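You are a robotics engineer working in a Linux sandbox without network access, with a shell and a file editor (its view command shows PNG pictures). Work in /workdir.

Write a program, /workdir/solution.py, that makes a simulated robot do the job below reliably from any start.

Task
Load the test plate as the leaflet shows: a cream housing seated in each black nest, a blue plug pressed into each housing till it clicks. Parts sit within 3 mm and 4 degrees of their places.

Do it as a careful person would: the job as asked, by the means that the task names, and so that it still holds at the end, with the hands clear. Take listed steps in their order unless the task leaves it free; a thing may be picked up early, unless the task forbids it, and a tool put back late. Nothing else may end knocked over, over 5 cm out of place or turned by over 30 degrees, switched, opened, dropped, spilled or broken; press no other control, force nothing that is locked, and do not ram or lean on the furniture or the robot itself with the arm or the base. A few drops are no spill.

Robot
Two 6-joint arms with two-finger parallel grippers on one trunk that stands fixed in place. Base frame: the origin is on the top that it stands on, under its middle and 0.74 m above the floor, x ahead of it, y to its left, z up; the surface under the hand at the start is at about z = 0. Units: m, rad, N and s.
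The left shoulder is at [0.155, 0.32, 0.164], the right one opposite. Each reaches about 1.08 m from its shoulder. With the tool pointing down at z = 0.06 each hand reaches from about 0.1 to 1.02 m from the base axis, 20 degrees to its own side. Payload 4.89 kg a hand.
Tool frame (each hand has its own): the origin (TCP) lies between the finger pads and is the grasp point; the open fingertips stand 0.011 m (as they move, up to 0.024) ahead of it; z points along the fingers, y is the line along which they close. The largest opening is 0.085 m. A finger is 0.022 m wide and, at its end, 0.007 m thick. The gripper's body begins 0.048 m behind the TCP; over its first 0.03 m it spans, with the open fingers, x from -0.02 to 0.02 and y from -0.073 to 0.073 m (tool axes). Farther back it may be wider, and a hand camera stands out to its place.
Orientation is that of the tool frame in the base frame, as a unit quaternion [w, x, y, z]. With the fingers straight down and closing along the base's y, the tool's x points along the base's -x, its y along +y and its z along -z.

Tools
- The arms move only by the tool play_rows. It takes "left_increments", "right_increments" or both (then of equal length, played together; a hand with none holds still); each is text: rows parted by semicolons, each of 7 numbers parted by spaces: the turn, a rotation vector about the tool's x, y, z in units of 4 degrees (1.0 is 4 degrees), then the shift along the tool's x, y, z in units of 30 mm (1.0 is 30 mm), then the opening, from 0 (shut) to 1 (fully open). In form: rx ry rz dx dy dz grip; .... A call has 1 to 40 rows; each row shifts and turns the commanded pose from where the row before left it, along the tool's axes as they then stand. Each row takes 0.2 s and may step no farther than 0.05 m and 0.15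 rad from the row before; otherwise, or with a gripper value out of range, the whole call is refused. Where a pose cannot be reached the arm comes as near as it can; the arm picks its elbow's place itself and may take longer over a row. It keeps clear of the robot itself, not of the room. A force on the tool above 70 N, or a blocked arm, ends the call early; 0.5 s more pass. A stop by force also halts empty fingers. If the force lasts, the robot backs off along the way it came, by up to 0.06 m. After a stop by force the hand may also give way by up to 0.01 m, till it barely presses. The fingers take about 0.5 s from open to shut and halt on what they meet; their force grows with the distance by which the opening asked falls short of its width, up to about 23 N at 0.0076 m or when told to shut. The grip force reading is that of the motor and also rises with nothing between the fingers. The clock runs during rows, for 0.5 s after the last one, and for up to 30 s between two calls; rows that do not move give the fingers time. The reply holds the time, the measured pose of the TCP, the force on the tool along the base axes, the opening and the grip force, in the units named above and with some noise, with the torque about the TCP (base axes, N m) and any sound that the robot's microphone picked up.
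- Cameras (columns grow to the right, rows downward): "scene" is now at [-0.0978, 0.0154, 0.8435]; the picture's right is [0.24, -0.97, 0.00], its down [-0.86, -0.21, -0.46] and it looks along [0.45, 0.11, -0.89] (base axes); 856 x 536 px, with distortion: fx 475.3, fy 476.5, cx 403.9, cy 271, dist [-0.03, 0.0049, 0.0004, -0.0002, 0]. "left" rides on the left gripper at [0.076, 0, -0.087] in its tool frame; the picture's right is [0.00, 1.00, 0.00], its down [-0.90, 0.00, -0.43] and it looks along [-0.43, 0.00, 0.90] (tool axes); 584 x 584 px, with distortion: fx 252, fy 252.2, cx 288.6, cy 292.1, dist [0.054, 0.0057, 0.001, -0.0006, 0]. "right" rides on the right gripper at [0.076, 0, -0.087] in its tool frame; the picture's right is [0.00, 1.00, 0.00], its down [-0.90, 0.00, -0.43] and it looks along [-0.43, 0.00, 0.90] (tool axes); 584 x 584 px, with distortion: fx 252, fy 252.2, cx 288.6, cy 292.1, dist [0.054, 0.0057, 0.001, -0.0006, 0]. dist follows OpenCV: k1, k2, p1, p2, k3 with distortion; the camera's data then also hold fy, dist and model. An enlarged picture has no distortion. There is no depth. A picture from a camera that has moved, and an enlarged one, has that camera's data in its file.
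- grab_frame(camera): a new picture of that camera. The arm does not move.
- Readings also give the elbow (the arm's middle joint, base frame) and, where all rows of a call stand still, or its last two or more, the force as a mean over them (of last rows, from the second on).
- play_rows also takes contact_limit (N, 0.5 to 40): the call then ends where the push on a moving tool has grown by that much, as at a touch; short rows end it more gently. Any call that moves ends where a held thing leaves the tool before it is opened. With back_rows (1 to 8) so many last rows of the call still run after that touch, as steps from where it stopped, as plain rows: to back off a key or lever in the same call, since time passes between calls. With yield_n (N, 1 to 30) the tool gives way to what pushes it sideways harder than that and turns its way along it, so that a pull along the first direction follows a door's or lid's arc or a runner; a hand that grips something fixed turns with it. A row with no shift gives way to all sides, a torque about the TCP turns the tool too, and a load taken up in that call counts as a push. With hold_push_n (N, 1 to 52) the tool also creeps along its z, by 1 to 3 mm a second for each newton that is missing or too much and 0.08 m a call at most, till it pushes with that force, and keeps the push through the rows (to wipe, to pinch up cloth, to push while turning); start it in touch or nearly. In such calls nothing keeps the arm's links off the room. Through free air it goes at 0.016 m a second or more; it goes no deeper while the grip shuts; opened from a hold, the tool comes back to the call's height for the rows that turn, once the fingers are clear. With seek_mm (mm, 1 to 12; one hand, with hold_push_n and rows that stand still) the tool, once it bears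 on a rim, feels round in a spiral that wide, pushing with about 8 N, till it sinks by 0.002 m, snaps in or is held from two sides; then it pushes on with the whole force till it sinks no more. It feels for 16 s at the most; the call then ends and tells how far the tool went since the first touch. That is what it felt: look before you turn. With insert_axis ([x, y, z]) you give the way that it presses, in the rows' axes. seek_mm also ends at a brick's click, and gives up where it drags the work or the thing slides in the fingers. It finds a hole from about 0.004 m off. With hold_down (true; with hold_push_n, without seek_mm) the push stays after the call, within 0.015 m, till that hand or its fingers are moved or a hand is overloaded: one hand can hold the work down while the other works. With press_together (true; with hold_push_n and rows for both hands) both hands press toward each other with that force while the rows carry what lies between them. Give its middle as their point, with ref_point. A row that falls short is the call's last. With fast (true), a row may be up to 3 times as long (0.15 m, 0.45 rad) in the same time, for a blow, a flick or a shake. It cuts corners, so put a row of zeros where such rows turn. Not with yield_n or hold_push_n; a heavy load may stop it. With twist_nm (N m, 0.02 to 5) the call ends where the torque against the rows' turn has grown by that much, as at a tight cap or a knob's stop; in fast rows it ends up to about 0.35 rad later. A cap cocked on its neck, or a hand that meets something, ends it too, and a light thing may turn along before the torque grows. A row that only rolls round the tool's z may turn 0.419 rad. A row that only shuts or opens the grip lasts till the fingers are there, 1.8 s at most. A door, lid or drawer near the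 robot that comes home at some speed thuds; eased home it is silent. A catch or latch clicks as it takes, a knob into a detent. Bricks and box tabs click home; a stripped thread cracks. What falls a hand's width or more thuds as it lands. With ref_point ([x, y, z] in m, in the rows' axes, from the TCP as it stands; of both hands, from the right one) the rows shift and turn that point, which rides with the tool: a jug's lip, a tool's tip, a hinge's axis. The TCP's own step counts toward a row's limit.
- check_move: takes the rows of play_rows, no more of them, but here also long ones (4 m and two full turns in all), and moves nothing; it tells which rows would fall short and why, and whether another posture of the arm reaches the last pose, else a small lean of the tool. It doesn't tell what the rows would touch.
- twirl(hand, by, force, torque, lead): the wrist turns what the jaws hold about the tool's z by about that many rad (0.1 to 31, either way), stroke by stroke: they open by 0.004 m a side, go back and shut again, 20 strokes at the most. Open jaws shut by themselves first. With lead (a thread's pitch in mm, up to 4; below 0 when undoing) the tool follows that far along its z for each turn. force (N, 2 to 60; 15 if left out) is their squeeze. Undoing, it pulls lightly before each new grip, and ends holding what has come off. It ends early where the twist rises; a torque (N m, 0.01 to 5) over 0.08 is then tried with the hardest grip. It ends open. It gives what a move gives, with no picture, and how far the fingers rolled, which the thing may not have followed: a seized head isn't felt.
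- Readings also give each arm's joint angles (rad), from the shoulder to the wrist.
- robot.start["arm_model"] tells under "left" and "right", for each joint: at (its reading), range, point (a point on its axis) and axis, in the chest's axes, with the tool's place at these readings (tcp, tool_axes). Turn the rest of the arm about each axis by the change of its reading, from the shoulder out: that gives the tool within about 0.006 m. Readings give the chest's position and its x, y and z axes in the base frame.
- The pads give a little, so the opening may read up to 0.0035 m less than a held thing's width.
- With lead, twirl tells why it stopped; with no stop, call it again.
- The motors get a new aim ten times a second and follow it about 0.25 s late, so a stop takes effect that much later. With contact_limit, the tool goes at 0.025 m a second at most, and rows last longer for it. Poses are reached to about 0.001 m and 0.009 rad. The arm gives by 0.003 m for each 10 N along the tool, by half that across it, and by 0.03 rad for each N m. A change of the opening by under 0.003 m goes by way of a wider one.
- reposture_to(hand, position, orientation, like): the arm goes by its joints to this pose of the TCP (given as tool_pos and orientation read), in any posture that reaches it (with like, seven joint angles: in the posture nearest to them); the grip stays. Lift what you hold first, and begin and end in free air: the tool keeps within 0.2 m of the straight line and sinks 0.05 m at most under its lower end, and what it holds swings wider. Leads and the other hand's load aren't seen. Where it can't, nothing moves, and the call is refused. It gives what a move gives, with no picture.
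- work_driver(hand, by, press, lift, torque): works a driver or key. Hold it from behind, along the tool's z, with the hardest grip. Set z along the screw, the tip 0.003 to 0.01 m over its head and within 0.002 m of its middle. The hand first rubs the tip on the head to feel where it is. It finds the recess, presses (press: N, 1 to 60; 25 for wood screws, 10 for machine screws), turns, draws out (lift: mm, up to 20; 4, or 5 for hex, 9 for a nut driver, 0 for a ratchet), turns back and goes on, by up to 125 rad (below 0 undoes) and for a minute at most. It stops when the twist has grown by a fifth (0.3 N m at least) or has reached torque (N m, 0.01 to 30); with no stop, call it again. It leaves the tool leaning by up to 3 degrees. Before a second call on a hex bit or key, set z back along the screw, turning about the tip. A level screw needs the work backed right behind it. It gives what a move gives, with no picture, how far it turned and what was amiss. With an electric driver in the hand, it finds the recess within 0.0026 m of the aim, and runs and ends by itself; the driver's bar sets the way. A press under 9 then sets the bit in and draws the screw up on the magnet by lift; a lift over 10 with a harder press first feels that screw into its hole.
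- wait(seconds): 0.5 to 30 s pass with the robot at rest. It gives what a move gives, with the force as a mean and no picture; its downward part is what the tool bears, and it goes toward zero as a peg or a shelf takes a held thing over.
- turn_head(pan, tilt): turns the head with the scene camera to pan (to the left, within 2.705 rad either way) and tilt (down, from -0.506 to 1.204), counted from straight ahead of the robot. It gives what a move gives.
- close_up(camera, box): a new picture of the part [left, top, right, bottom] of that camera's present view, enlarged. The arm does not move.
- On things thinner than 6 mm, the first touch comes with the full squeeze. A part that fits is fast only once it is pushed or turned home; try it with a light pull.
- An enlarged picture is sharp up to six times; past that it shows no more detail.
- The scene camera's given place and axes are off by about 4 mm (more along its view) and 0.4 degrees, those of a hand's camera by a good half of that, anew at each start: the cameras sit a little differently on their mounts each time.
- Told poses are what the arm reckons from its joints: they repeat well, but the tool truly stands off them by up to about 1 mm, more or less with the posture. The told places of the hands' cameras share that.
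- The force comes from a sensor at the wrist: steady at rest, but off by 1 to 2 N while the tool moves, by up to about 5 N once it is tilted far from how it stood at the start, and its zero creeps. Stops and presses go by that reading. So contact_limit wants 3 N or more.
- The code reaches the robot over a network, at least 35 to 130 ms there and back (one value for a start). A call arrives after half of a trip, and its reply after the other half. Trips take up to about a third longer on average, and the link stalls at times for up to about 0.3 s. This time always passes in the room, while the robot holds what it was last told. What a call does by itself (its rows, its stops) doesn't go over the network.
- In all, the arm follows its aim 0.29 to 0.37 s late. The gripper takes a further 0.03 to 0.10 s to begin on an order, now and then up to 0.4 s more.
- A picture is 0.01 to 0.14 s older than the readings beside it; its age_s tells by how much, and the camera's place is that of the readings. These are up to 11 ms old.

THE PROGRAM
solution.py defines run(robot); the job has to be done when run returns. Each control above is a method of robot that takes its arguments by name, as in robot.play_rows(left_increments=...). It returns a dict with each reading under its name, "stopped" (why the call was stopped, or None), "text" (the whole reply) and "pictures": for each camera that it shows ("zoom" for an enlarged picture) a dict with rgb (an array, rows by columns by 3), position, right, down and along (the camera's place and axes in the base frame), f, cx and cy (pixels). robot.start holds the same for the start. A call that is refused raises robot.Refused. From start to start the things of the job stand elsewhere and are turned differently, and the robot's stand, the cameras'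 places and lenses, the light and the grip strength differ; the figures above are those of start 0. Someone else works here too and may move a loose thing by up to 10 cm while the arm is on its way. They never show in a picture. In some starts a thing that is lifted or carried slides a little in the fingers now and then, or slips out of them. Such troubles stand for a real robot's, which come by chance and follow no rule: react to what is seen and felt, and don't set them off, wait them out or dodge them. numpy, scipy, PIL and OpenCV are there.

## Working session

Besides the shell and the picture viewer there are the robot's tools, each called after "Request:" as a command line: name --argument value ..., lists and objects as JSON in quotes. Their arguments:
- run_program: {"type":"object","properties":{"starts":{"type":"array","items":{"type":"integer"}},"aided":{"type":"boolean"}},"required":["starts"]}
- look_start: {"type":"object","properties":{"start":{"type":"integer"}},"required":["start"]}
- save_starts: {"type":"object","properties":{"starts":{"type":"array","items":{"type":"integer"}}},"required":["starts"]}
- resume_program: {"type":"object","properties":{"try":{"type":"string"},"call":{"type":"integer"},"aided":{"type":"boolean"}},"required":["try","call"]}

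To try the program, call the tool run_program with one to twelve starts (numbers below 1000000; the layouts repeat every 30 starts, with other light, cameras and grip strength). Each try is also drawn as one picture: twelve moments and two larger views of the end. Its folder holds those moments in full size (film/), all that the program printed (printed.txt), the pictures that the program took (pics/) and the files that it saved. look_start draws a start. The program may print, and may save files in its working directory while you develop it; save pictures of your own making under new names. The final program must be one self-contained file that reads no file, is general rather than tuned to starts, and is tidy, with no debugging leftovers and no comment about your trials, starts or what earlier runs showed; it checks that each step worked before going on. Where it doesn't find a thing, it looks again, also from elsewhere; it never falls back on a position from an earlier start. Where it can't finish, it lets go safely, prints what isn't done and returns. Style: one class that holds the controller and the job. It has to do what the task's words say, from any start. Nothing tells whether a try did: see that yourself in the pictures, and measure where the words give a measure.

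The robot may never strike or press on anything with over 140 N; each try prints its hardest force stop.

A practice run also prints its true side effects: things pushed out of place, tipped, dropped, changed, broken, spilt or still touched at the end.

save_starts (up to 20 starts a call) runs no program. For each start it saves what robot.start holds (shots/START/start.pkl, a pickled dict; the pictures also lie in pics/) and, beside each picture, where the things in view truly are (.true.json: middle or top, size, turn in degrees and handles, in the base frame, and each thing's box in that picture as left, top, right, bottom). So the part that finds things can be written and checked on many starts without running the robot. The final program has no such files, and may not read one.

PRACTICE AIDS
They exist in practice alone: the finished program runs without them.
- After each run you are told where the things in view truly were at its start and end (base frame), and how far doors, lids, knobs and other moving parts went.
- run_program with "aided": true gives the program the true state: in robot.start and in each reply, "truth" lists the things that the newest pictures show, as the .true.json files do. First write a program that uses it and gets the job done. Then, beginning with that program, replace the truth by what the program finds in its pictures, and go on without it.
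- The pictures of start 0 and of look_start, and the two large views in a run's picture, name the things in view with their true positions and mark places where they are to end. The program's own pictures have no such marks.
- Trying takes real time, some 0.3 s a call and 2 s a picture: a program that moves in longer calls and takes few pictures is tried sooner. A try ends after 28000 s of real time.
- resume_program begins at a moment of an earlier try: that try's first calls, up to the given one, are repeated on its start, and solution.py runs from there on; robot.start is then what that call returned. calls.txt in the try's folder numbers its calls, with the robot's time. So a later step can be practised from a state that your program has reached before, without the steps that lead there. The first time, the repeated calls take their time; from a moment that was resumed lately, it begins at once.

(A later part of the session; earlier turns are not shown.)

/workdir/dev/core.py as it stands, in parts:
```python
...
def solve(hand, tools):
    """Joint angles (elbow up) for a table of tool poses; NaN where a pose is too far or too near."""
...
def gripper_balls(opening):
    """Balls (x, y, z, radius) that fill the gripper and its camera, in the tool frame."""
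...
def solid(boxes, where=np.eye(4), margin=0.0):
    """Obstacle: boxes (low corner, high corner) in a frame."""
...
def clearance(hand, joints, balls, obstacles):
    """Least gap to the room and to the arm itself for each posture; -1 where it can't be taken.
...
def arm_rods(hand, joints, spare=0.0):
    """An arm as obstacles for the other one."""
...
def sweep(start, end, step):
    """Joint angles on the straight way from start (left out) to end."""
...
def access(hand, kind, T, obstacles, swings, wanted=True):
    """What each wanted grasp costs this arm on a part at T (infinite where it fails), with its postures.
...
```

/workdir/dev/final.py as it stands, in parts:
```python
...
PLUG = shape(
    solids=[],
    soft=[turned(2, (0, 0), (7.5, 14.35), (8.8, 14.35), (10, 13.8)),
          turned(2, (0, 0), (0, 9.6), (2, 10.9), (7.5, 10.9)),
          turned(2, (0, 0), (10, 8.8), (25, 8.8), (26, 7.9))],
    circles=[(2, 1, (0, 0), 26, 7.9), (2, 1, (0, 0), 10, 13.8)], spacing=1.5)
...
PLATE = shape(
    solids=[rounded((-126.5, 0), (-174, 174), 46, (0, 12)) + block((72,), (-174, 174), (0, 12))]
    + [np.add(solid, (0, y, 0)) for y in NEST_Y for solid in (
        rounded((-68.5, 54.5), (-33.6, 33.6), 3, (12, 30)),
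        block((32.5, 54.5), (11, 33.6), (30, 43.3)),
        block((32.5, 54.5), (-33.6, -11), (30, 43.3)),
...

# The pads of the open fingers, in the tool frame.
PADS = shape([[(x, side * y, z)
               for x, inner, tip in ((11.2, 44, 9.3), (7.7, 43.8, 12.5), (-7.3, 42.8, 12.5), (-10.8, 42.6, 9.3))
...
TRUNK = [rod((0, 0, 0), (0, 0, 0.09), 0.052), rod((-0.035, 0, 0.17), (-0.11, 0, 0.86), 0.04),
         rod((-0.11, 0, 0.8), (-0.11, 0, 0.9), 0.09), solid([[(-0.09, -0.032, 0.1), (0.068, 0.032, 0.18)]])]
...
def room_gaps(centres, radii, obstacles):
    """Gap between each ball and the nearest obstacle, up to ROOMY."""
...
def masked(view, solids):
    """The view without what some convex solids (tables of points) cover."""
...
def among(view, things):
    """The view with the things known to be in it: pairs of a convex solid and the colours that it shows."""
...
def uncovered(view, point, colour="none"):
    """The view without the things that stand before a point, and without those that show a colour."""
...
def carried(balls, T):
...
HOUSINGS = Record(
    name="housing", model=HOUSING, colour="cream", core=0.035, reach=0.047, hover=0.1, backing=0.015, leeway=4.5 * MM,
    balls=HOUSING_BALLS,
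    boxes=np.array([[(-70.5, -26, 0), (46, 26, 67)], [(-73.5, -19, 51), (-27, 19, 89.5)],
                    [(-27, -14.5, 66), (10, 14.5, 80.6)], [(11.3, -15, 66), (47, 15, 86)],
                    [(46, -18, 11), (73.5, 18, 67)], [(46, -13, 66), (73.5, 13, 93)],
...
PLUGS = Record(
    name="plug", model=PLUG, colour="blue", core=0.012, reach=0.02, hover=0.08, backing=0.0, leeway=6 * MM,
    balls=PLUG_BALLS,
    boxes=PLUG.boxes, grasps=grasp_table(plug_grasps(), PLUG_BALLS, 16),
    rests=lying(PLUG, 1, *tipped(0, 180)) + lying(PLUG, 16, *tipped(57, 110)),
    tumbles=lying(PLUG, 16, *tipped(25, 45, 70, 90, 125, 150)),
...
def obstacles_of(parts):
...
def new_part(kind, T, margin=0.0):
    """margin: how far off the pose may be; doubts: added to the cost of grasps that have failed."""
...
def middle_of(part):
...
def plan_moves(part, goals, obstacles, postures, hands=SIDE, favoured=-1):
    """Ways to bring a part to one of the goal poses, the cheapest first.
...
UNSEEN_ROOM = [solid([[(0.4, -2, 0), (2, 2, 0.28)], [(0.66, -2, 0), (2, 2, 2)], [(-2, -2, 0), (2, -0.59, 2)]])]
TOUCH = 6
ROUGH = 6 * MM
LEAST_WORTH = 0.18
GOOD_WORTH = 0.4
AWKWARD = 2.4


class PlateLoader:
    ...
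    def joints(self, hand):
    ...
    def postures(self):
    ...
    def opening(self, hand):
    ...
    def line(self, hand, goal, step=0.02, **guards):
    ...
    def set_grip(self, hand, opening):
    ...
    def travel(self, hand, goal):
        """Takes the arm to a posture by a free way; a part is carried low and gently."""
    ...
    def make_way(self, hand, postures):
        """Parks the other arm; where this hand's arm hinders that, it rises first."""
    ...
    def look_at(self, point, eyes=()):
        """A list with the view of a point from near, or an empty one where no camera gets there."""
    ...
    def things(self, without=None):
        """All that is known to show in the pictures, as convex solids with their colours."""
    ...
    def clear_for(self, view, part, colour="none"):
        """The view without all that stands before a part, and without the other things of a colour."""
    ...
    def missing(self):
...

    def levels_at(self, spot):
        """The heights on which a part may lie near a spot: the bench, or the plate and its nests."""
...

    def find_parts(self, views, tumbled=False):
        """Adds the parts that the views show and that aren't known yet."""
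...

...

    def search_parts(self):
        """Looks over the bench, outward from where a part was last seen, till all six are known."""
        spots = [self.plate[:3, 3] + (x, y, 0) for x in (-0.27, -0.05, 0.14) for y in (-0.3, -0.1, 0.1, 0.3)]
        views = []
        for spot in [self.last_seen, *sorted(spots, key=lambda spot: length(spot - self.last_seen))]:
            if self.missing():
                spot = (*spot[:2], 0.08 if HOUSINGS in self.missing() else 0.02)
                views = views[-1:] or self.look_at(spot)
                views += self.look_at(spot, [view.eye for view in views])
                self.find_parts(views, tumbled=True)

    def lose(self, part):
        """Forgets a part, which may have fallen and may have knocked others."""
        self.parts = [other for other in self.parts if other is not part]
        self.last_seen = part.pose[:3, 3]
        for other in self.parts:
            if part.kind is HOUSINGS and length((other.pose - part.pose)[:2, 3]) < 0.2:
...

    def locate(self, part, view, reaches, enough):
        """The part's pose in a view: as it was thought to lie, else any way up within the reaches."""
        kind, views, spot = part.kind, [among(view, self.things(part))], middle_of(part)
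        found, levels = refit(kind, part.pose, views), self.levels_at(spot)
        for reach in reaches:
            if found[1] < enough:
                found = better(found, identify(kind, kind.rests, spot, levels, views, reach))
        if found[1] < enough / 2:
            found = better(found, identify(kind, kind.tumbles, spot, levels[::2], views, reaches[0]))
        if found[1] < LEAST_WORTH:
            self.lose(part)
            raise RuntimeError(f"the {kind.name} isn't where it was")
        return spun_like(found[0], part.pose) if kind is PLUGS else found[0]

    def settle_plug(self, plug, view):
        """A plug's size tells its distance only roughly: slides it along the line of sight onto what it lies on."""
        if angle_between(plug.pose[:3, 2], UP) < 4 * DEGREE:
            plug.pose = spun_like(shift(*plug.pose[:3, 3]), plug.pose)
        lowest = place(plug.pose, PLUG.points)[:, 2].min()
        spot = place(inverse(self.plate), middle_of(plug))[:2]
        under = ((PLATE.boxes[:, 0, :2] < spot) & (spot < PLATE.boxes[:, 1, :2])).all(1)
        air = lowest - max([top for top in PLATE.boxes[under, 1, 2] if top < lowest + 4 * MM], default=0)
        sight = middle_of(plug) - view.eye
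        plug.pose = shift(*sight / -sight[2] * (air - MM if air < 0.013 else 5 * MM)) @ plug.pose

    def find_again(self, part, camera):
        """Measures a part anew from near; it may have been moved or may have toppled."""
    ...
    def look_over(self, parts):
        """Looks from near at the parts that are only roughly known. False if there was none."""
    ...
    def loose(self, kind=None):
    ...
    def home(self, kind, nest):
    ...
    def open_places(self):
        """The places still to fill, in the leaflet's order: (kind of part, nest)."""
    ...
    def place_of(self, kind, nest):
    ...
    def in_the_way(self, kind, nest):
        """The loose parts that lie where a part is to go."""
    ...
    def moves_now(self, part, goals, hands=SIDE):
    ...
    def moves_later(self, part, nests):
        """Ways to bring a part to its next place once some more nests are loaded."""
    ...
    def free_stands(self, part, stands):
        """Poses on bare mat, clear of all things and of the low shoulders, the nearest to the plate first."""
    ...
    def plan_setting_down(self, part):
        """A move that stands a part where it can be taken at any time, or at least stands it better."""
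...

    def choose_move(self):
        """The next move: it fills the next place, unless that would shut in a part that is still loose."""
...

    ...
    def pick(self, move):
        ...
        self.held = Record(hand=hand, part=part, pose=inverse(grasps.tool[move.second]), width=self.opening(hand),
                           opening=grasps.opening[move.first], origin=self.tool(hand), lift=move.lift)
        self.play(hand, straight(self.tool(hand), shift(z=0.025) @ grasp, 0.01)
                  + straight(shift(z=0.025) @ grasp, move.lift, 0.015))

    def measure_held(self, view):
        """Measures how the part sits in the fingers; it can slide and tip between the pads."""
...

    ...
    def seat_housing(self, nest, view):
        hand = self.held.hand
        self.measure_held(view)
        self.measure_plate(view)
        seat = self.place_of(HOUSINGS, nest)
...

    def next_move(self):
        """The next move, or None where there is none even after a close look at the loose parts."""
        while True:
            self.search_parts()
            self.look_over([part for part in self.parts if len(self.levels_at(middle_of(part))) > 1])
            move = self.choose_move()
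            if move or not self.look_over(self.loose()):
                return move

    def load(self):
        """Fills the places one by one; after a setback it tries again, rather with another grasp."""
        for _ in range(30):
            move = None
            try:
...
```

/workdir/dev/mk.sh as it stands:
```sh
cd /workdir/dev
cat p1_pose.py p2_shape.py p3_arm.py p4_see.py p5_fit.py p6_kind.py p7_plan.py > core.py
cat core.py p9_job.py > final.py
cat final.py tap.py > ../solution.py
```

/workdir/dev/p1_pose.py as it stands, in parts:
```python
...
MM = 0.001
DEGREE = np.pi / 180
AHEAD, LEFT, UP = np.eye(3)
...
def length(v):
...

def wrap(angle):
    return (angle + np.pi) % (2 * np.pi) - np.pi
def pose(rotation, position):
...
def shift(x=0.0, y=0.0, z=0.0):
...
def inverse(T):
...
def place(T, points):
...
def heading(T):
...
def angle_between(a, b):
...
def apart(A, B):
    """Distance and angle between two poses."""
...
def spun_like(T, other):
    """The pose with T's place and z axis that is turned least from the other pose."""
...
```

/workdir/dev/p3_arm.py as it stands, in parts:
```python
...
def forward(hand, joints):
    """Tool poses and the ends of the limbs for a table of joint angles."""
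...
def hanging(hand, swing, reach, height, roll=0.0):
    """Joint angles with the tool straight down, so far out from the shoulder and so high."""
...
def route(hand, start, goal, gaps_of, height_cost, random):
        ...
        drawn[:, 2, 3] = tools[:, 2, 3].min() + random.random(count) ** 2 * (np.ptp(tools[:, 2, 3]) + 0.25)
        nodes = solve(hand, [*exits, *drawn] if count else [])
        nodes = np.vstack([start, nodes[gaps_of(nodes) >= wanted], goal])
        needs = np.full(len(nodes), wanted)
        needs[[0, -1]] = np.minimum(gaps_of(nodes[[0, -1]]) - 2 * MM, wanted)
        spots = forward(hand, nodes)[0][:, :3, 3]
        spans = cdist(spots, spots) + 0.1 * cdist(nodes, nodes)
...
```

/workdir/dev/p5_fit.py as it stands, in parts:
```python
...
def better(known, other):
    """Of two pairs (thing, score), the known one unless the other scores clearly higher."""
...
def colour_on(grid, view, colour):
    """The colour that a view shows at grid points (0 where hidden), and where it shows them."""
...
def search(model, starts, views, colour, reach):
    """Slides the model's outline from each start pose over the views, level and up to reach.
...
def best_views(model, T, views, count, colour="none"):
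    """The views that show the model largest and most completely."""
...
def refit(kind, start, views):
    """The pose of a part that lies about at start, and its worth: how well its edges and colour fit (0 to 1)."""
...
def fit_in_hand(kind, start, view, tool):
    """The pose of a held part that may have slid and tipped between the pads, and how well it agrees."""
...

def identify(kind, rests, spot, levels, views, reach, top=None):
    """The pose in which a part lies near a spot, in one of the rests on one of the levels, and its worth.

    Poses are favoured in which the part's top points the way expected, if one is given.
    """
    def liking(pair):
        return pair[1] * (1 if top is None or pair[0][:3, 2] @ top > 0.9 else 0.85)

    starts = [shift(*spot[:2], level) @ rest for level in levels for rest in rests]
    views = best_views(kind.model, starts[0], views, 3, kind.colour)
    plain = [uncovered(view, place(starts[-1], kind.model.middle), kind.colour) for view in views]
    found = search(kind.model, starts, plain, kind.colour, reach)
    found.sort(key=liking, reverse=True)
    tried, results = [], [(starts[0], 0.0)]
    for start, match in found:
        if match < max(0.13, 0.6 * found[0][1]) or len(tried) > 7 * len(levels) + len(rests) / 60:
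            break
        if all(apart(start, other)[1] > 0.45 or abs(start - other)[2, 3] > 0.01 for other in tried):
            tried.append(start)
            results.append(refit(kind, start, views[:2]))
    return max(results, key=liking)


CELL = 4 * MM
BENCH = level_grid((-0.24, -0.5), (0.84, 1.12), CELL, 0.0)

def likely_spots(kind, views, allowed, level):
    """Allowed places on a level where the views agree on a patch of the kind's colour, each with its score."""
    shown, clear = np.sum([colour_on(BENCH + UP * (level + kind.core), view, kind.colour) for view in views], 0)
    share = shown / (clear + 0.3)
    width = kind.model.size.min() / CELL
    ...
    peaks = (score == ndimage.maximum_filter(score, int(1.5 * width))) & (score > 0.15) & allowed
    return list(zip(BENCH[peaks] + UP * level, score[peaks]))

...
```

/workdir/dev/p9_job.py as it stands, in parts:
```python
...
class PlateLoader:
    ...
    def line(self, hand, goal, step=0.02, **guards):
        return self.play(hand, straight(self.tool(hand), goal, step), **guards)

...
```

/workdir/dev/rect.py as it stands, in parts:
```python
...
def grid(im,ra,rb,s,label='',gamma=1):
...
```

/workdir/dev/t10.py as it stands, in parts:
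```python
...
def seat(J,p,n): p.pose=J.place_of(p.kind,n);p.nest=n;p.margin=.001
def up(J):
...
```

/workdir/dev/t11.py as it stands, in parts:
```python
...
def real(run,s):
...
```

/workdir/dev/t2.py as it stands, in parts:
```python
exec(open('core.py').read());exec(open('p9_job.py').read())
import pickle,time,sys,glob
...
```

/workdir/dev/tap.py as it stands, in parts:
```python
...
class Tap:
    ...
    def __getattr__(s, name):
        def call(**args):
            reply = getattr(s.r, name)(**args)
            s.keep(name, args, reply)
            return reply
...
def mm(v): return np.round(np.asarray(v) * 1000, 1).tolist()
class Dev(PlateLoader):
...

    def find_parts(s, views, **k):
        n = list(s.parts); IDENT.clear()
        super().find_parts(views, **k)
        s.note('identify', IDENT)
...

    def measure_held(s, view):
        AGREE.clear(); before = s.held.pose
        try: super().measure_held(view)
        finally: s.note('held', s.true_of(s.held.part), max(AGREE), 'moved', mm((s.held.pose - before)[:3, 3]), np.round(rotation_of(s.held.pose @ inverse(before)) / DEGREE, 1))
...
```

View /workdir/start0/pics/000_scene.png

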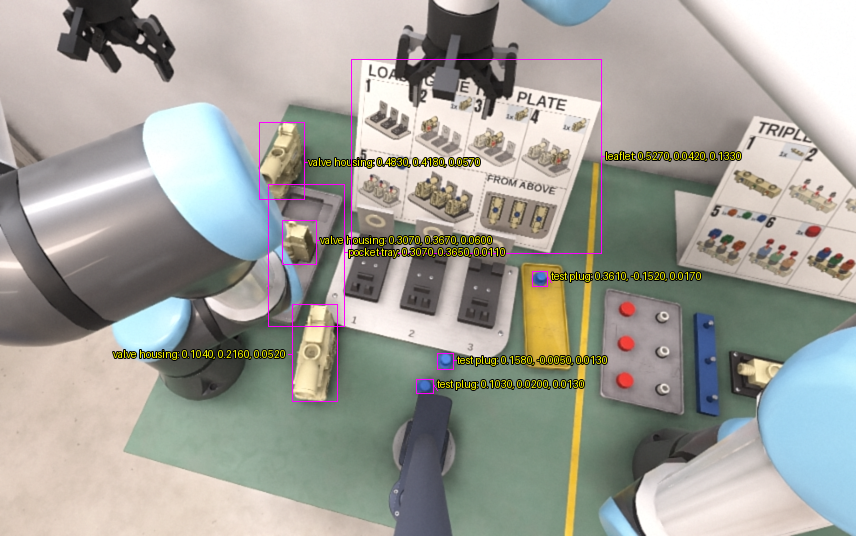

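```bash
cd /workdir/dev; cat > ed1.py <<'EOF'
import re
def sub(path, old, new):
    s = open(path).read()
    assert s.count(old) == 1, (path, s.count(old), old[:70])
    open(path, 'w').write(s.replace(old, new))
def method(path, name, new, indent='    '):
    s = open(path).read()
    m = re.search(rf'^{indent}def {name}\(.*?(?=^{indent}def |^{indent}# ---|^\S|\Z)' if indent else rf'^def {name}\(.*?\n\n\n', s, re.S | re.M)
    assert m, name
    open(path, 'w').write(s[:m.start()] + (new.strip('\n') + ('\n\n' if indent else '\n\n\n') if new else '') + s[m.end():])
EOF
cat > /tmp/e.py <<'EOF'
exec(open('ed1.py').read())
method('p5_fit.py', 'identify', '''
def identify(kind, rests, spot, levels, views, reach, top=None):
    """The pose in which a part lies about a spot, in one of the rests on one of the levels, and its worth.

    Poses are favoured in which the part's top points the way expected, if one is given.
    """
    def liking(pair):
        return pair[1] * (1 if top is None or pair[0][:3, 2] @ top > 0.9 else 0.85)

    views = best_views(kind.model, shift(*spot - kind.core * UP), views, 3, kind.colour)
    sight, found = spot - views[0].eye, []
    for level in levels:
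        middle = spot + sight * (level + kind.core - spot[2]) / sight[2]
        plain = [uncovered(view, middle, kind.colour) for view in views]
        found += search(kind.model, shift(*middle[:2], level) @ rests, plain, kind.colour, reach)
    found.sort(key=liking, reverse=True)
    tried, results = [], [(found[0][0], 0.0)]
    for start, match in found:
        if match < max(0.13, 0.6 * found[0][1]) or len(tried) > 7 * len(levels) + len(rests) / 60:
            break
        if all(apart(start, other)[1] > 0.45 or abs(start - other)[2, 3] > 0.01 for other in tried):
            tried.append(start)
            results.append(refit(kind, start, views[:2]))
    return max(results, key=liking)
''', '')
sub('p5_fit.py', '''    shown, clear = np.sum([colour_on(BENCH + UP * (level + kind.core), view, kind.colour) for view in views], 0)
''', '''    grid = BENCH + UP * (level + kind.core)
    shown, clear = np.sum([colour_on(grid, view, kind.colour) for view in views], 0)
''')
sub('p5_fit.py', 'zip(BENCH[peaks] + UP * level, score[peaks])', 'zip(grid[peaks], score[peaks])')
J = 'p9_job.py'
method(J, 'levels_at', '''
    def is_over_plate(self, spot):
        x, y, _ = place(inverse(self.plate), spot)
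        return -0.15 < x < 0.09 and abs(y) < 0.19

    def levels_at(self, spot):
        """The heights on which a part may lie near a spot: the bench, the plate, a nest or a seated housing."""
        piled = any(part.nest is not None and length((middle_of(part) - spot)[:2]) < 0.09 for part in self.parts)
        return LEVELS[:5 if piled else 3 if self.is_over_plate(spot) else 1]

    def unknown_spots(self, kind, views):
        """Where the views show a kind's colour that no known thing accounts for, the clearest first."""
        views = [masked(view, [points for points, _ in self.things()]) for view in views]
        return sorted([(spot, score) for level in LEVELS for spot, score in likely_spots(kind, views, self.allowed, level)
                       if level in self.levels_at(spot)], key=lambda pair: -pair[1])
''')
method(J, 'find_parts', '''
    def find_parts(self, views, puzzles=None):
        """Adds the parts that the views show and that aren't known yet.

        With a list of puzzles, a part may lie any way up; the list gathers the spots tried for that.
        """
        for kind in self.missing():
            tried = []
            while kind in self.missing() and len(tried) < (8 if puzzles is None else 3):
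                spot, score = next((pair for pair in self.unknown_spots(kind, views)
                                    if not count_near(pair[0], tried, 0.8 * kind.reach + 0.01)), (None, 0))
                if spot is None:
                    break
                tried.append(spot)
                views, levels = [among(view, self.things()) for view in views], self.levels_at(spot)
                found = identify(kind, kind.rests, spot, levels, views, kind.reach, UP if puzzles is None else None)
                if puzzles is not None and found[1] < GOOD_WORTH and score > 0.45 and count_near(spot, puzzles, 0.07) < 3:
                    puzzles.append(spot)
                    found = better(found, identify(kind, kind.tumbles, spot, levels, views, kind.reach))
                balls = carried(kind.balls, found[0])
                if found[1] > LEAST_WORTH and room_gaps(balls[:, :3], 0.3 * balls[:, 3], obstacles_of(self.parts)).min() > 0:
                    self.parts.append(new_part(kind, found[0], ROUGH))
''')
method(J, 'search_parts', '''
    def search_parts(self):
        """Looks over the bench, outward from where a part was last seen, till all six are known."""
        if self.last_seen is None:
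            return
        spots = [self.plate[:3, 3] + (x, y, 0) for x in (-0.27, -0.05, 0.14) for y in (-0.3, -0.1, 0.1, 0.3)]
        views, puzzles = [], []
        for spot in [self.last_seen, *sorted(spots, key=lambda spot: length(spot - self.last_seen))]:
            if self.missing():
                spot = (*spot[:2], 0.08 if HOUSINGS in self.missing() else 0.02)
                views = views[-1:] or self.look_at(spot)
                views += self.look_at(spot, [view.eye for view in views])
                if views:
                    self.find_parts(views, puzzles)
        self.last_seen = None
''')
method(J, 'locate', '''
    def locate(self, part, view, reaches, enough):
        """The part's pose in a view: as it was thought to lie, else any way up within the reaches."""
        kind, views, spot = part.kind, [among(view, self.things(part))], middle_of(part)
        found, levels = refit(kind, part.pose, views), self.levels_at(spot)
        for reach in reaches:
            if found[1] < enough:
                found = better(found, identify(kind, kind.rests, spot, levels, views, reach, part.pose[:3, 2]))
        if found[1] < enough / 2:
            found = better(found, identify(kind, kind.tumbles, spot, levels, views, reaches[0]))
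        if found[1] < LEAST_WORTH:
            self.lose(part)
            raise RuntimeError(f"the {kind.name} isn't where it was")
        return spun_like(found[0], part.pose) if kind is PLUGS else found[0]
''')
method(J, 'settle_plug', '''
    def settle_plug(self, plug, view):
        """A plug's size tells its distance only roughly: slides it along the line of sight onto what it lies on."""
        if angle_between(plug.pose[:3, 2], UP) < 4 * DEGREE:
            plug.pose = spun_like(shift(*plug.pose[:3, 3]), plug.pose)
        lowest, middle = place(plug.pose, PLUG.points)[:, 2].min(), middle_of(plug)
        down = (middle - view.eye) / (view.eye - middle)[2]
        falls = [lowest - top for top in PLATE_TOPS
                 if plate_top(place(inverse(self.plate), middle + down * (lowest - top))) == top]
        fall = min(falls, key=abs, default=0)
        plug.pose = shift(*down * (fall - MM if fall < 0.013 else 5 * MM)) @ plug.pose
''')
sub(J, 'TOUCH = 6\n', 'LEVELS = (0, 0.012, 0.031, 0.062, 0.093)\nTOUCH = 6\n')
sub('p1_pose.py', 'def wrap(angle):', '''def count_near(spot, others, distance):
    return sum(length((spot - other)[:2]) < distance for other in others)


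def wrap(angle):''')
sub('p2_shape.py', '''
# The pads of the open''', '''PLATE_TOPS = sorted({0, *PLATE.boxes[:, 1, 2]})[:-1]


def plate_top(point):
    """The height of the plate or nest at a point in the plate's frame; zero beside it."""
    return max([box[1, 2] for box, planes in zip(PLATE.boxes, PLATE.planes)
                if (planes @ (*point[:2], box[:, 2].mean(), 1) < 0).all()], default=0)


# The pads of the open''')
# choosing
method(J, 'choose_move', '''
    def plan_clearing(self, part):
        """A move that takes away a neighbour which shuts a part in; a housing with its plug stays."""
        goals = self.free_stands(part, np.vstack(part.kind.stands))[::5]
        if part.margin == ROUGH or self.moves_now(part, goals):
            return None
        for other in self.parts:
            movable = other.nest is None or not self.home(PLUGS, other.nest)
            if (other is not part and movable and other.handled < 4 and length(middle_of(other) - middle_of(part)) < 0.16
                    and plan_moves(part, goals, self.room(part, other), self.postures())):
                move = self.plan_setting_down(other)
                if move:
                    return move
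        return None

    def next_housing(self, nest):
        """The best move that fills a nest, and the parts that it would shut in or that hinder it."""
        blocking = self.in_the_way(HOUSINGS, nest)
        best, least, hindered = None, np.inf, blocking or self.loose(HOUSINGS)
        for part in self.loose(HOUSINGS):
            if any(other is not part for other in blocking):
                continue
            for move in self.moves_now(part, [self.place_of(HOUSINGS, nest)])[:1]:
                others = [other for other in self.loose() if other is not part]
                later = [min([later.cost for later in self.moves_later(other, [nest])] + [NO_WAY]) for other in others]
                if move.cost + sum(later) < least:
                    best, least = Record(**vars(move), nest=nest), move.cost + sum(later)
                    hindered = [other for other, cost in zip(others, later) if cost > AWKWARD]
        return best, hindered

    def next_plug(self, nests):
        """The first move of the best sharing out of the plugs among the nests, and the plugs left without one."""
        plugs, moves = self.loose(PLUGS), {}
        costs = np.full((len(nests), len(plugs)), NO_WAY)
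        for (row, nest), (column, plug) in itertools.product(enumerate(nests), enumerate(plugs)):
            if all(other is plug for other in self.in_the_way(PLUGS, nest)):
                for move in self.moves_now(plug, [self.place_of(PLUGS, nest)])[:1]:
                    moves[row, column], costs[row, column] = Record(**vars(move), nest=nest), min(move.cost, NO_WAY - 1)
        chosen = [moves[pair] for pair in zip(*linear_sum_assignment(costs)) if pair in moves]
        return next(iter(chosen), None), [plug for plug in plugs if all(move.part is not plug for move in chosen)]

    def choose_move(self):
        """The next move: it fills the next place, unless a loose part has to be brought to a better stand first."""
        kinds, nests = zip(*self.open_places())
        best, hindered = self.next_housing(nests[0]) if kinds[0] is HOUSINGS else self.next_plug(nests)
        for plan in (self.plan_setting_down, self.plan_clearing):
            for part in sorted(hindered, key=lambda part: part.handled):
                move = plan(part) if part.handled < (3 if best else 7) else None
                if move:
                    return move
            if best and kinds[0] is HOUSINGS:
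                break
        return best
''')
sub(J, 'AWKWARD = 2.4\n', 'AWKWARD = 2.4\nNO_WAY = 5.0\n')
method(J, 'room', '''
    def room(self, *without):
        """All that an arm must keep off, apart from the bench and the other arm."""
        without += (self.held.part,) if self.held else ()
        return TRUNK + self.fixtures + obstacles_of(
            [part for part in self.parts if all(part is not other for other in without)])
''')
sub(J, '''opening=grasps.opening[move.first], origin=self.tool(hand), lift=move.lift)
''', '''opening=grasps.opening[move.first], origin=self.tool(hand), lift=move.lift)
        part.nest = None
''')
method(J, 'measure_held', '''
    def measure_held(self, view, needed=True):
        """Measures how the part sits in the fingers; it can slide and tip between the pads."""
        held, kind, tool = self.held, self.held.part.kind, self.tool(self.held.hand)
        held.part.pose = start = tool @ held.pose
        T, agreement = fit_in_hand(kind, start, self.clear_for(view, held.part, kind.colour), tool)
        if agreement > 0.5:
            held.part.pose = spun_like(T, start) if kind is PLUGS else T
            held.pose = inverse(tool) @ held.part.pose
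        elif needed:
            raise RuntimeError(f"the {kind.name} can't be made out in the hand")
''')
sub(J, '''            self.measure_held(view)
            goal = spun''', '''            self.measure_held(view, needed=False)
            goal = spun''')
method(J, 'next_move', '''
    def next_move(self):
        """The next move, or None where there is none even after closer looks and further searches."""
        for _ in range(3):
            self.search_parts()
            on_plate = [part for part in self.parts if self.is_over_plate(middle_of(part))]
            self.look_over([part for part in on_plate if part.nest is None] or on_plate)
            move = self.choose_move()
            if move or not (self.look_over(self.parts) or self.missing()):
                return move
            self.last_seen = self.plate[:3, 3]
        return None
''')
sub('tap.py', "def find_parts(s, views, **k):", "def find_parts(s, views, *k):")
sub('tap.py', "super().find_parts(views, **k)", "super().find_parts(views, *k)")
sub('tap.py', "def measure_held(s, view):", "def measure_held(s, view, **k):")
sub('tap.py', "super().measure_held(view)", "super().measure_held(view, **k)")
sub('tap.py', "            reply = getattr(s.r, name)(**args)\n", "            if time.process_time() > 1500: raise TimeoutError('dev cap')\n            reply = getattr(s.r, name)(**args)\n")
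EOF
python /tmp/e.py && sh mk.sh && python -c "
exec(open('final.py').read()); print(PLATE_TOPS, plate_top((0,0,0)), plate_top((0,.055,0)), plate_top((-.12,.17,0)),plate_top((.058,.0,0)))"; (python t2.py 15 22 11 0 > /tmp/a.txt 2>&1 &  python t2.py 29 18 19 25 > /tmp/b.txt 2>&1; wait); cat /tmp/a.txt /tmp/b.txt
```

```text
[0, np.float64(0.012), np.float64(0.03), np.float64(0.0433)] 0.03 0.012 0 0.1333
15 Lh(160,643)>0:15/0.7 Lh(534,706)>1:0/0.6 Lh(412,369)>2:0/1.8 Lp(71,201)>0:22/1.0 Lp(91,134)>1:0/0.5 Lp(431,165)>2:0/0.3 276 30
22 Lh(108,637)>(480, 140):15/1.0 Lh(203,652)>0:15/0.8 Lh(299,667)>1:0/0.6 Lh(480,140)>2:0/0.2 Lp(405,392)>0:11/1.0 Rp(116,261)>1:11/0.8 Rp(121,139)>2:0/0.3 350 45
11 Lh(166,596)>0:15/1.7 Lh(342,727)>1:0/0.4 Lh(439,729)>2:0/0.2 Lp(200,135)>0:0/0.4 Rp(43,304)>1:22/1.2 Rp(169,287)>2:0/0.2 307 44
0 Rh(104,216)>0:0/0.5 Lh(489,418)>1:7/0.4 Rh(307,367)>2:0/0.3 Rp(158,-5)>0:0/0.4 Rp(103,20)>1:22/1.1 Rp(361,-152)>2:0/0.3 349 36
29 Lh(138,805)>0:6/0.2 Lh(327,815)>1:0/0.3 Lh(424,807)>2:0/0.3 Lp(148,518)>0:33/2.0 Lp(441,491)>2:16/0.7 NONE 213 54
18 Rh(153,168)>0:0/0.3 Lh(356,414)>1:0/0.4 Lh(453,412)>2:0/0.2 Rp(108,2)>0:22/1.1 Rp(195,-51)>1:0/0.3 Lp(147,-127)>2:0/0.3 337 43
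19 Lh(208,702)>0:0/0.3 Lh(305,700)>1:0/0.4 Lh(402,698)>2:0/0.2 Lp(492,230)>0:0/0.3 Lp(330,228)>1:11/0.5 Rp(208,270)>2:0/0.6 302 40
25 Lh(109,650)>0:6/0.5 Lh(305,717)>1:0/0.4 Lh(401,706)>2:0/0.2 Lp(448,401)>0:11/0.6 Rp(161,338)>1:11/0.9 Rp(196,260)>2:0/0.3 273 39
```

```bash
cd /workdir/dev; cat > /tmp/e.py <<'EOF'
exec(open('ed1.py').read())
sub('p9_job.py', '''            if best and kinds[0] is HOUSINGS:
                break
''', '')
EOF
python /tmp/e.py; sh mk.sh; cat > t14.py <<'EOF'
from t11 import *
J,L=real('028_start59',29);print(J.plate[:2,3],J.fixtures[1].pose[:2,3],heading(J.fixtures[1].pose),[p.pose[:3,3].round(3) for p in J.parts]);dry(J,29)
EOF
cat > t15.py <<'EOF'
from t11 import *
J,L=real('028_start47',17);J.plate=shift(.355,.415);up(J)
for q,n in zip(J.loose(HOUSINGS),range(3)): seat(J,q,n)
P=J.loose(PLUGS);seat(J,P[0],0);P[1].pose=J.plate@shift(-.01,-.055,.012)@PLUGS.rests[1];P[1].margin=.001
class D(Dry):
    pass
dry(J,17)
EOF
(python t14.py > /tmp/a.txt 2>&1 &  python t15.py > /tmp/b.txt 2>&1; wait); cat /tmp/a.txt /tmp/b.txt
```

```text
[0.35169733 0.51280466] [0.52435259 0.62719226] -0.02278124027836885 [array([0.148, 0.518, 0.   ]), array([0.441, 0.491, 0.002]), array([0.528, 0.357, 0.   ]), array([0.138, 0.805, 0.005]), array([0.327, 0.815, 0.008]), array([0.424, 0.807, 0.008])]
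29 Lh(138,805)>0:6/0.2 Lh(327,815)>1:0/0.3 Lp(148,518)>(460, 320):33/2.0 Lh(424,807)>2:0/0.3 Lp(528,357)>0:0/0.3 Lp(441,491)>1:16/0.7 Lp(460,320)>2:0/0.3 302 35
17 Lp(345,360)>(554, 667):0/2.3 !!no free way for the left arm 80 25
```

```bash
cd /workdir/dev; cat > t15.py <<'EOF'
from t11 import *
J,L=real('028_start47',17);J.plate=shift(.355,.415);up(J)
for q,n in zip(J.loose(HOUSINGS),range(3)): seat(J,q,n)
P=J.loose(PLUGS);seat(J,P[0],0);P[1].pose=J.plate@shift(-.01,-.055,.012)@PLUGS.rests[1];P[1].margin=.001
m=J.choose_move();p=m.part;h=m.hand;g=p.kind.grasps;G=p.pose@g.tool[m.first];print(h,m.first,G.round(3),g.opening[m.first],g.width[m.first],m.postures)
for z in (0,.02,.04,.06,.08,.1,.13,.16,.2,.25):
    print(z,clearance(h,solve(h,G@shift(z=-z)),gripper_balls(g.opening[m.first]),J.room()),clearance(h,solve(h,G@shift(z=-z)),gripper_balls(g.opening[m.first]),J.room(p)))
print([(mm.hand,round(mm.cost,2)) for n in (1,2) for mm in J.moves_now(p,[J.place_of(PLUGS,n)])])
import traceback
try:
    J.make_way(h,m.postures);J.set_grip(h,g.opening[m.first])
    J.travel(h,solve(h,G@shift(z=-p.kind.hover))[0]);J.set_grip(h,g.width[m.first]);J.line(h,m.lift)
    J.held=Record(hand=h,part=p,pose=inverse(g.tool[m.first]),width=0)
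    print('lifted',m.lift[:3,3],m.hover[:3,3],J.joints(h),solve(h,m.hover))
    J.travel(h,solve(h,m.hover)[0])
except RuntimeError: traceback.print_exc(1)
EOF
python t15.py
```

```text
left 667 [[ 0.    -1.     0.     0.345]
 [-1.    -0.     0.     0.36 ]
 [-0.    -0.    -1.     0.049]
 [ 0.     0.     0.     1.   ]] 0.049 0.029 {'left': array([-1.05256767,  0.44281871,  2.08106659,  2.26577192,  0.82027508,
        1.20146948]), 'right': array([ 5.04272779e-01, -2.36010750e-01,  9.93615934e-01,  7.57605184e-01,
        1.57079633e+00, -1.11022302e-16])}
0 [0.00449027] [0.00449027]
0.02 [0.00839183] [0.00839183]
0.04 [0.01189968] [0.01189968]
0.06 [0.01520683] [0.01520683]
0.08 [0.02049852] [0.02049852]
0.1 [0.02568935] [0.02568935]
0.13 [0.03] [0.03]
0.16 [0.03] [0.03]
0.2 [0.03] [0.03]
0.25 [0.03] [0.03]
[]Traceback (most recent call last):
  File "/workdir/dev/t15.py", line 12, in <module>
    J.travel(h,solve(h,G@shift(z=-p.kind.hover))[0]);J.set_grip(h,g.width[m.first]);J.line(h,m.lift)
    ~~~~~~~~^^^^^^^^^^^^^^^^^^^^^^^^^^^^^^^^^^^^^^^^
RuntimeError: no free way for the left arm
```

```bash
cd /workdir/dev; cat > /tmp/x.py <<'EOF'
from t11 import *
J,L=real('028_start47',17);J.plate=shift(.355,.415);up(J)
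for q,n in zip(J.loose(HOUSINGS),range(3)): seat(J,q,n)
P=J.loose(PLUGS);seat(J,P[0],0);p=P[1];P[1].pose=J.plate@shift(-.01,-.055,.012)@PLUGS.rests[1];P[1].margin=.001
h='left';g=p.kind.grasps;G=p.pose@g.tool[667]
goal=solve(h,G@shift(z=-.08))[0];start=J.joints(h);print(start,goal,J.joints('right'))
W=np.vstack([start,sweep(start,goal,.15)])
for name,ob in [(i,[o]) for i,o in enumerate(J.room())]+[('arm',arm_rods('right',J.joints('right'))),('none',[])]:
    c=clearance(h,W,gripper_balls(.049),ob)
    if c.min()<.02: print(name,(c*1000).round())
EOF
PYTHONPATH=. python /tmp/x.py
```

```text
Traceback (most recent call last):
  File "/tmp/x.py", line 1, in <module>
    from t11 import *
  File "/workdir/dev/t11.py", line 1, in <module>
    from t10 import *
  File "/workdir/dev/t10.py", line 1, in <module>
    from t2 import *
  File "/workdir/dev/t2.py", line 1, in <module>
    exec(open('core.py').read());exec(open('p9_job.py').read())
    ~~~~^^^^^^^^^^^^^^^^^^^^^^^^
  File "<string>", line 5, in <module>
ModuleNotFoundError: No module named 'cv2'
```

```bash
cd /workdir/dev; cp /tmp/x.py x.py; python x.py
```

```text
[-1.54615383e+00 -2.36010750e-01  9.93615934e-01  7.57605184e-01
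  1.57079633e+00  1.14491749e-16] [-0.27060042 -0.47442546  2.49658751  2.02216206  1.57079633  1.30019591] [ 5.04272779e-01 -2.36010750e-01  9.93615934e-01  7.57605184e-01
  1.57079633e+00 -1.66533454e-16]
11 [-22. -20. -12.   5.  27.  30.  30.  30.  30.  30.  30.  20.]
```

```bash
cd /workdir/dev; cat > /tmp/e.py <<'EOF'
exec(open('ed1.py').read())
sub('p3_arm.py', '''        nodes = solve(hand, [*exits, *drawn] if count else [])
        nodes = np.vstack([start, nodes[gaps_of(nodes) >= wanted], goal])
        needs = np.full(len(nodes), wanted)
        needs[[0, -1]] = np.minimum(gaps_of(nodes[[0, -1]]) - 2 * MM, wanted)
''', '''        nodes = np.vstack([start, solve(hand, [*exits, *drawn] if count else []), goal])
        gaps = gaps_of(nodes)
        least = np.r_[np.repeat(gaps[[0, -1]], len(exits) // 2), [wanted] * count] if count else []
        keep = np.r_[True, gaps[1:-1] >= np.minimum(least, wanted), True]
        nodes, needs = nodes[keep], np.minimum(gaps[keep] - 2 * MM, wanted)
''')
EOF
python /tmp/e.py; sh mk.sh; cat > t15.py <<'EOF'
from t11 import *
def case(n,x,y,z,rest,plugged):
    J,L=real('028_start47',17);J.plate=shift(.355,.415);up(J);J.line('left',forward('left',hanging('left',-.4,.27,.62))[0][0])
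    for q,k in zip(J.loose(HOUSINGS),range(3)): seat(J,q,k)
    P=J.loose(PLUGS)
    for q,k in zip(P[1:],plugged): seat(J,q,k)
    P[0].pose=J.plate@shift(x,y,z)@PLUGS.rests[rest];P[0].margin=.001
    dry(J,n)
C=[(-.01,-.055,.012,1,[0]),(-.01,-.055,.012,5,[0]),(.03,.055,.012,20,[]),(-.1,0,.012,7,[0]),(-.06,-.05,.012,25,[0]),(.03,-.16,.012,9,[0,1])]
for n in map(int,sys.argv[1:]): case(n,*C[n])
EOF
(python t15.py 0 1 2 > /tmp/a.txt 2>&1 &  python t15.py 3 4 5 > /tmp/b.txt 2>&1; wait); cat /tmp/a.txt /tmp/b.txt
```

```text
0 Lp(345,360)>(554, 667):0/2.2 Lp(554,667)>(611, 729):16/1.5 Lp(611,729)>(612, 728):5/2.1 Lp(454,393)>1:11/0.7 Lp(612,728)>2:2/2.0 295 55
1 Lp(454,393)>2:11/0.6 NONE 128 43
2 Lp(454,393)>2:11/0.6 NONE 128 70
3 Lp(454,393)>2:11/0.6 NONE 128 85
4 Lp(454,393)>2:11/0.6 NONE 128 39
5 Lp(395,251)>(488, 192):14/2.0 Lp(488,192)>2:2/2.5 192 20
```

```bash
cd /workdir/dev; cat > /tmp/e.py <<'EOF'
exec(open('ed1.py').read())
sub('p9_job.py', '''                move = self.plan_setting_down(other)
                if move:
                    return move
''', '''                nest, other.nest = other.nest, None
                move = self.plan_setting_down(other)
                if move:
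                    return move
                other.nest = nest
''')
sub('p9_job.py', "        part.nest = None\n        self.play", "        self.play")
EOF
python /tmp/e.py; sh mk.sh; (python t15.py 1 2 > /tmp/a.txt 2>&1 &  python t15.py 3 4  > /tmp/b.txt 2>&1; wait); cat /tmp/a.txt /tmp/b.txt
```

```text
1 Lp(454,393)>2:11/0.6 NONE 128 38
2 Lp(454,393)>2:11/0.6 NONE 128 67
3 Lh(335,415)>(580, 720):0/0.3 Lp(259,405)>(200, 160):19/2.4 Lh(580,720)>1:0/0.3 Lp(454,393)>1:11/0.6 Lp(200,160)>2:0/0.4 295 44
4 Lp(454,393)>2:11/0.6 NONE 128 40
```

```bash
cd /workdir/dev; cat > x.py <<'EOF'
from t11 import *
C=[(-.01,-.055,.012,5,[0]),(.03,.055,.012,20,[]),(-.06,-.05,.012,25,[0])]
for x,y,z,rest,plugged in C:
    J,L=real('028_start47',17);J.plate=shift(.355,.415);up(J);J.line('left',forward('left',hanging('left',-.4,.27,.62))[0][0])
    H=J.loose(HOUSINGS)
    for q,k in zip(H,range(3)): seat(J,q,k)
    p=J.loose(PLUGS)[0];p.pose=J.plate@shift(x,y,z)@PLUGS.rests[rest];p.margin=.001
    print(place(J.plate,(x,y,z)),J.fixtures[0].pose[:3,3])
    for w in ([],H[:1],H[1:2],H[2:],H):
        a=access('left',PLUGS,p.pose,J.room(p,*w),(-3,3));print(len(w),np.isfinite(a.cost).sum(),a.cost.min().round(2),end=' | ')
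    a=access('left',PLUGS,p.pose,TRUNK+[solid(PLATE.boxes[:1],J.plate)],(-3,3));print(np.isfinite(a.cost).sum())
EOF
python x.py
```

```text
[0.345 0.36  0.012] [ 3.58672182e-01  4.14976919e-01 -1.39499499e-07]
0 0 inf | 1 0 inf | 1 0 inf | 1 0 inf | 3 0 inf | 52
[0.385 0.47  0.012] [ 3.58672182e-01  4.14976919e-01 -1.39499499e-07]
0 0 inf | 1 0 inf | 1 0 inf | 1 0 inf | 3 0 inf | 18
[0.295 0.365 0.012] [ 3.58672182e-01  4.14976919e-01 -1.39499499e-07]
0 0 inf | 1 0 inf | 1 0 inf | 1 0 inf | 3 0 inf | 14
```

```bash
cd /workdir/dev; sed -i "s/^DROPS = .*/DROPS = None/" tap.py; sh mk.sh
```

```text
(no output)
```

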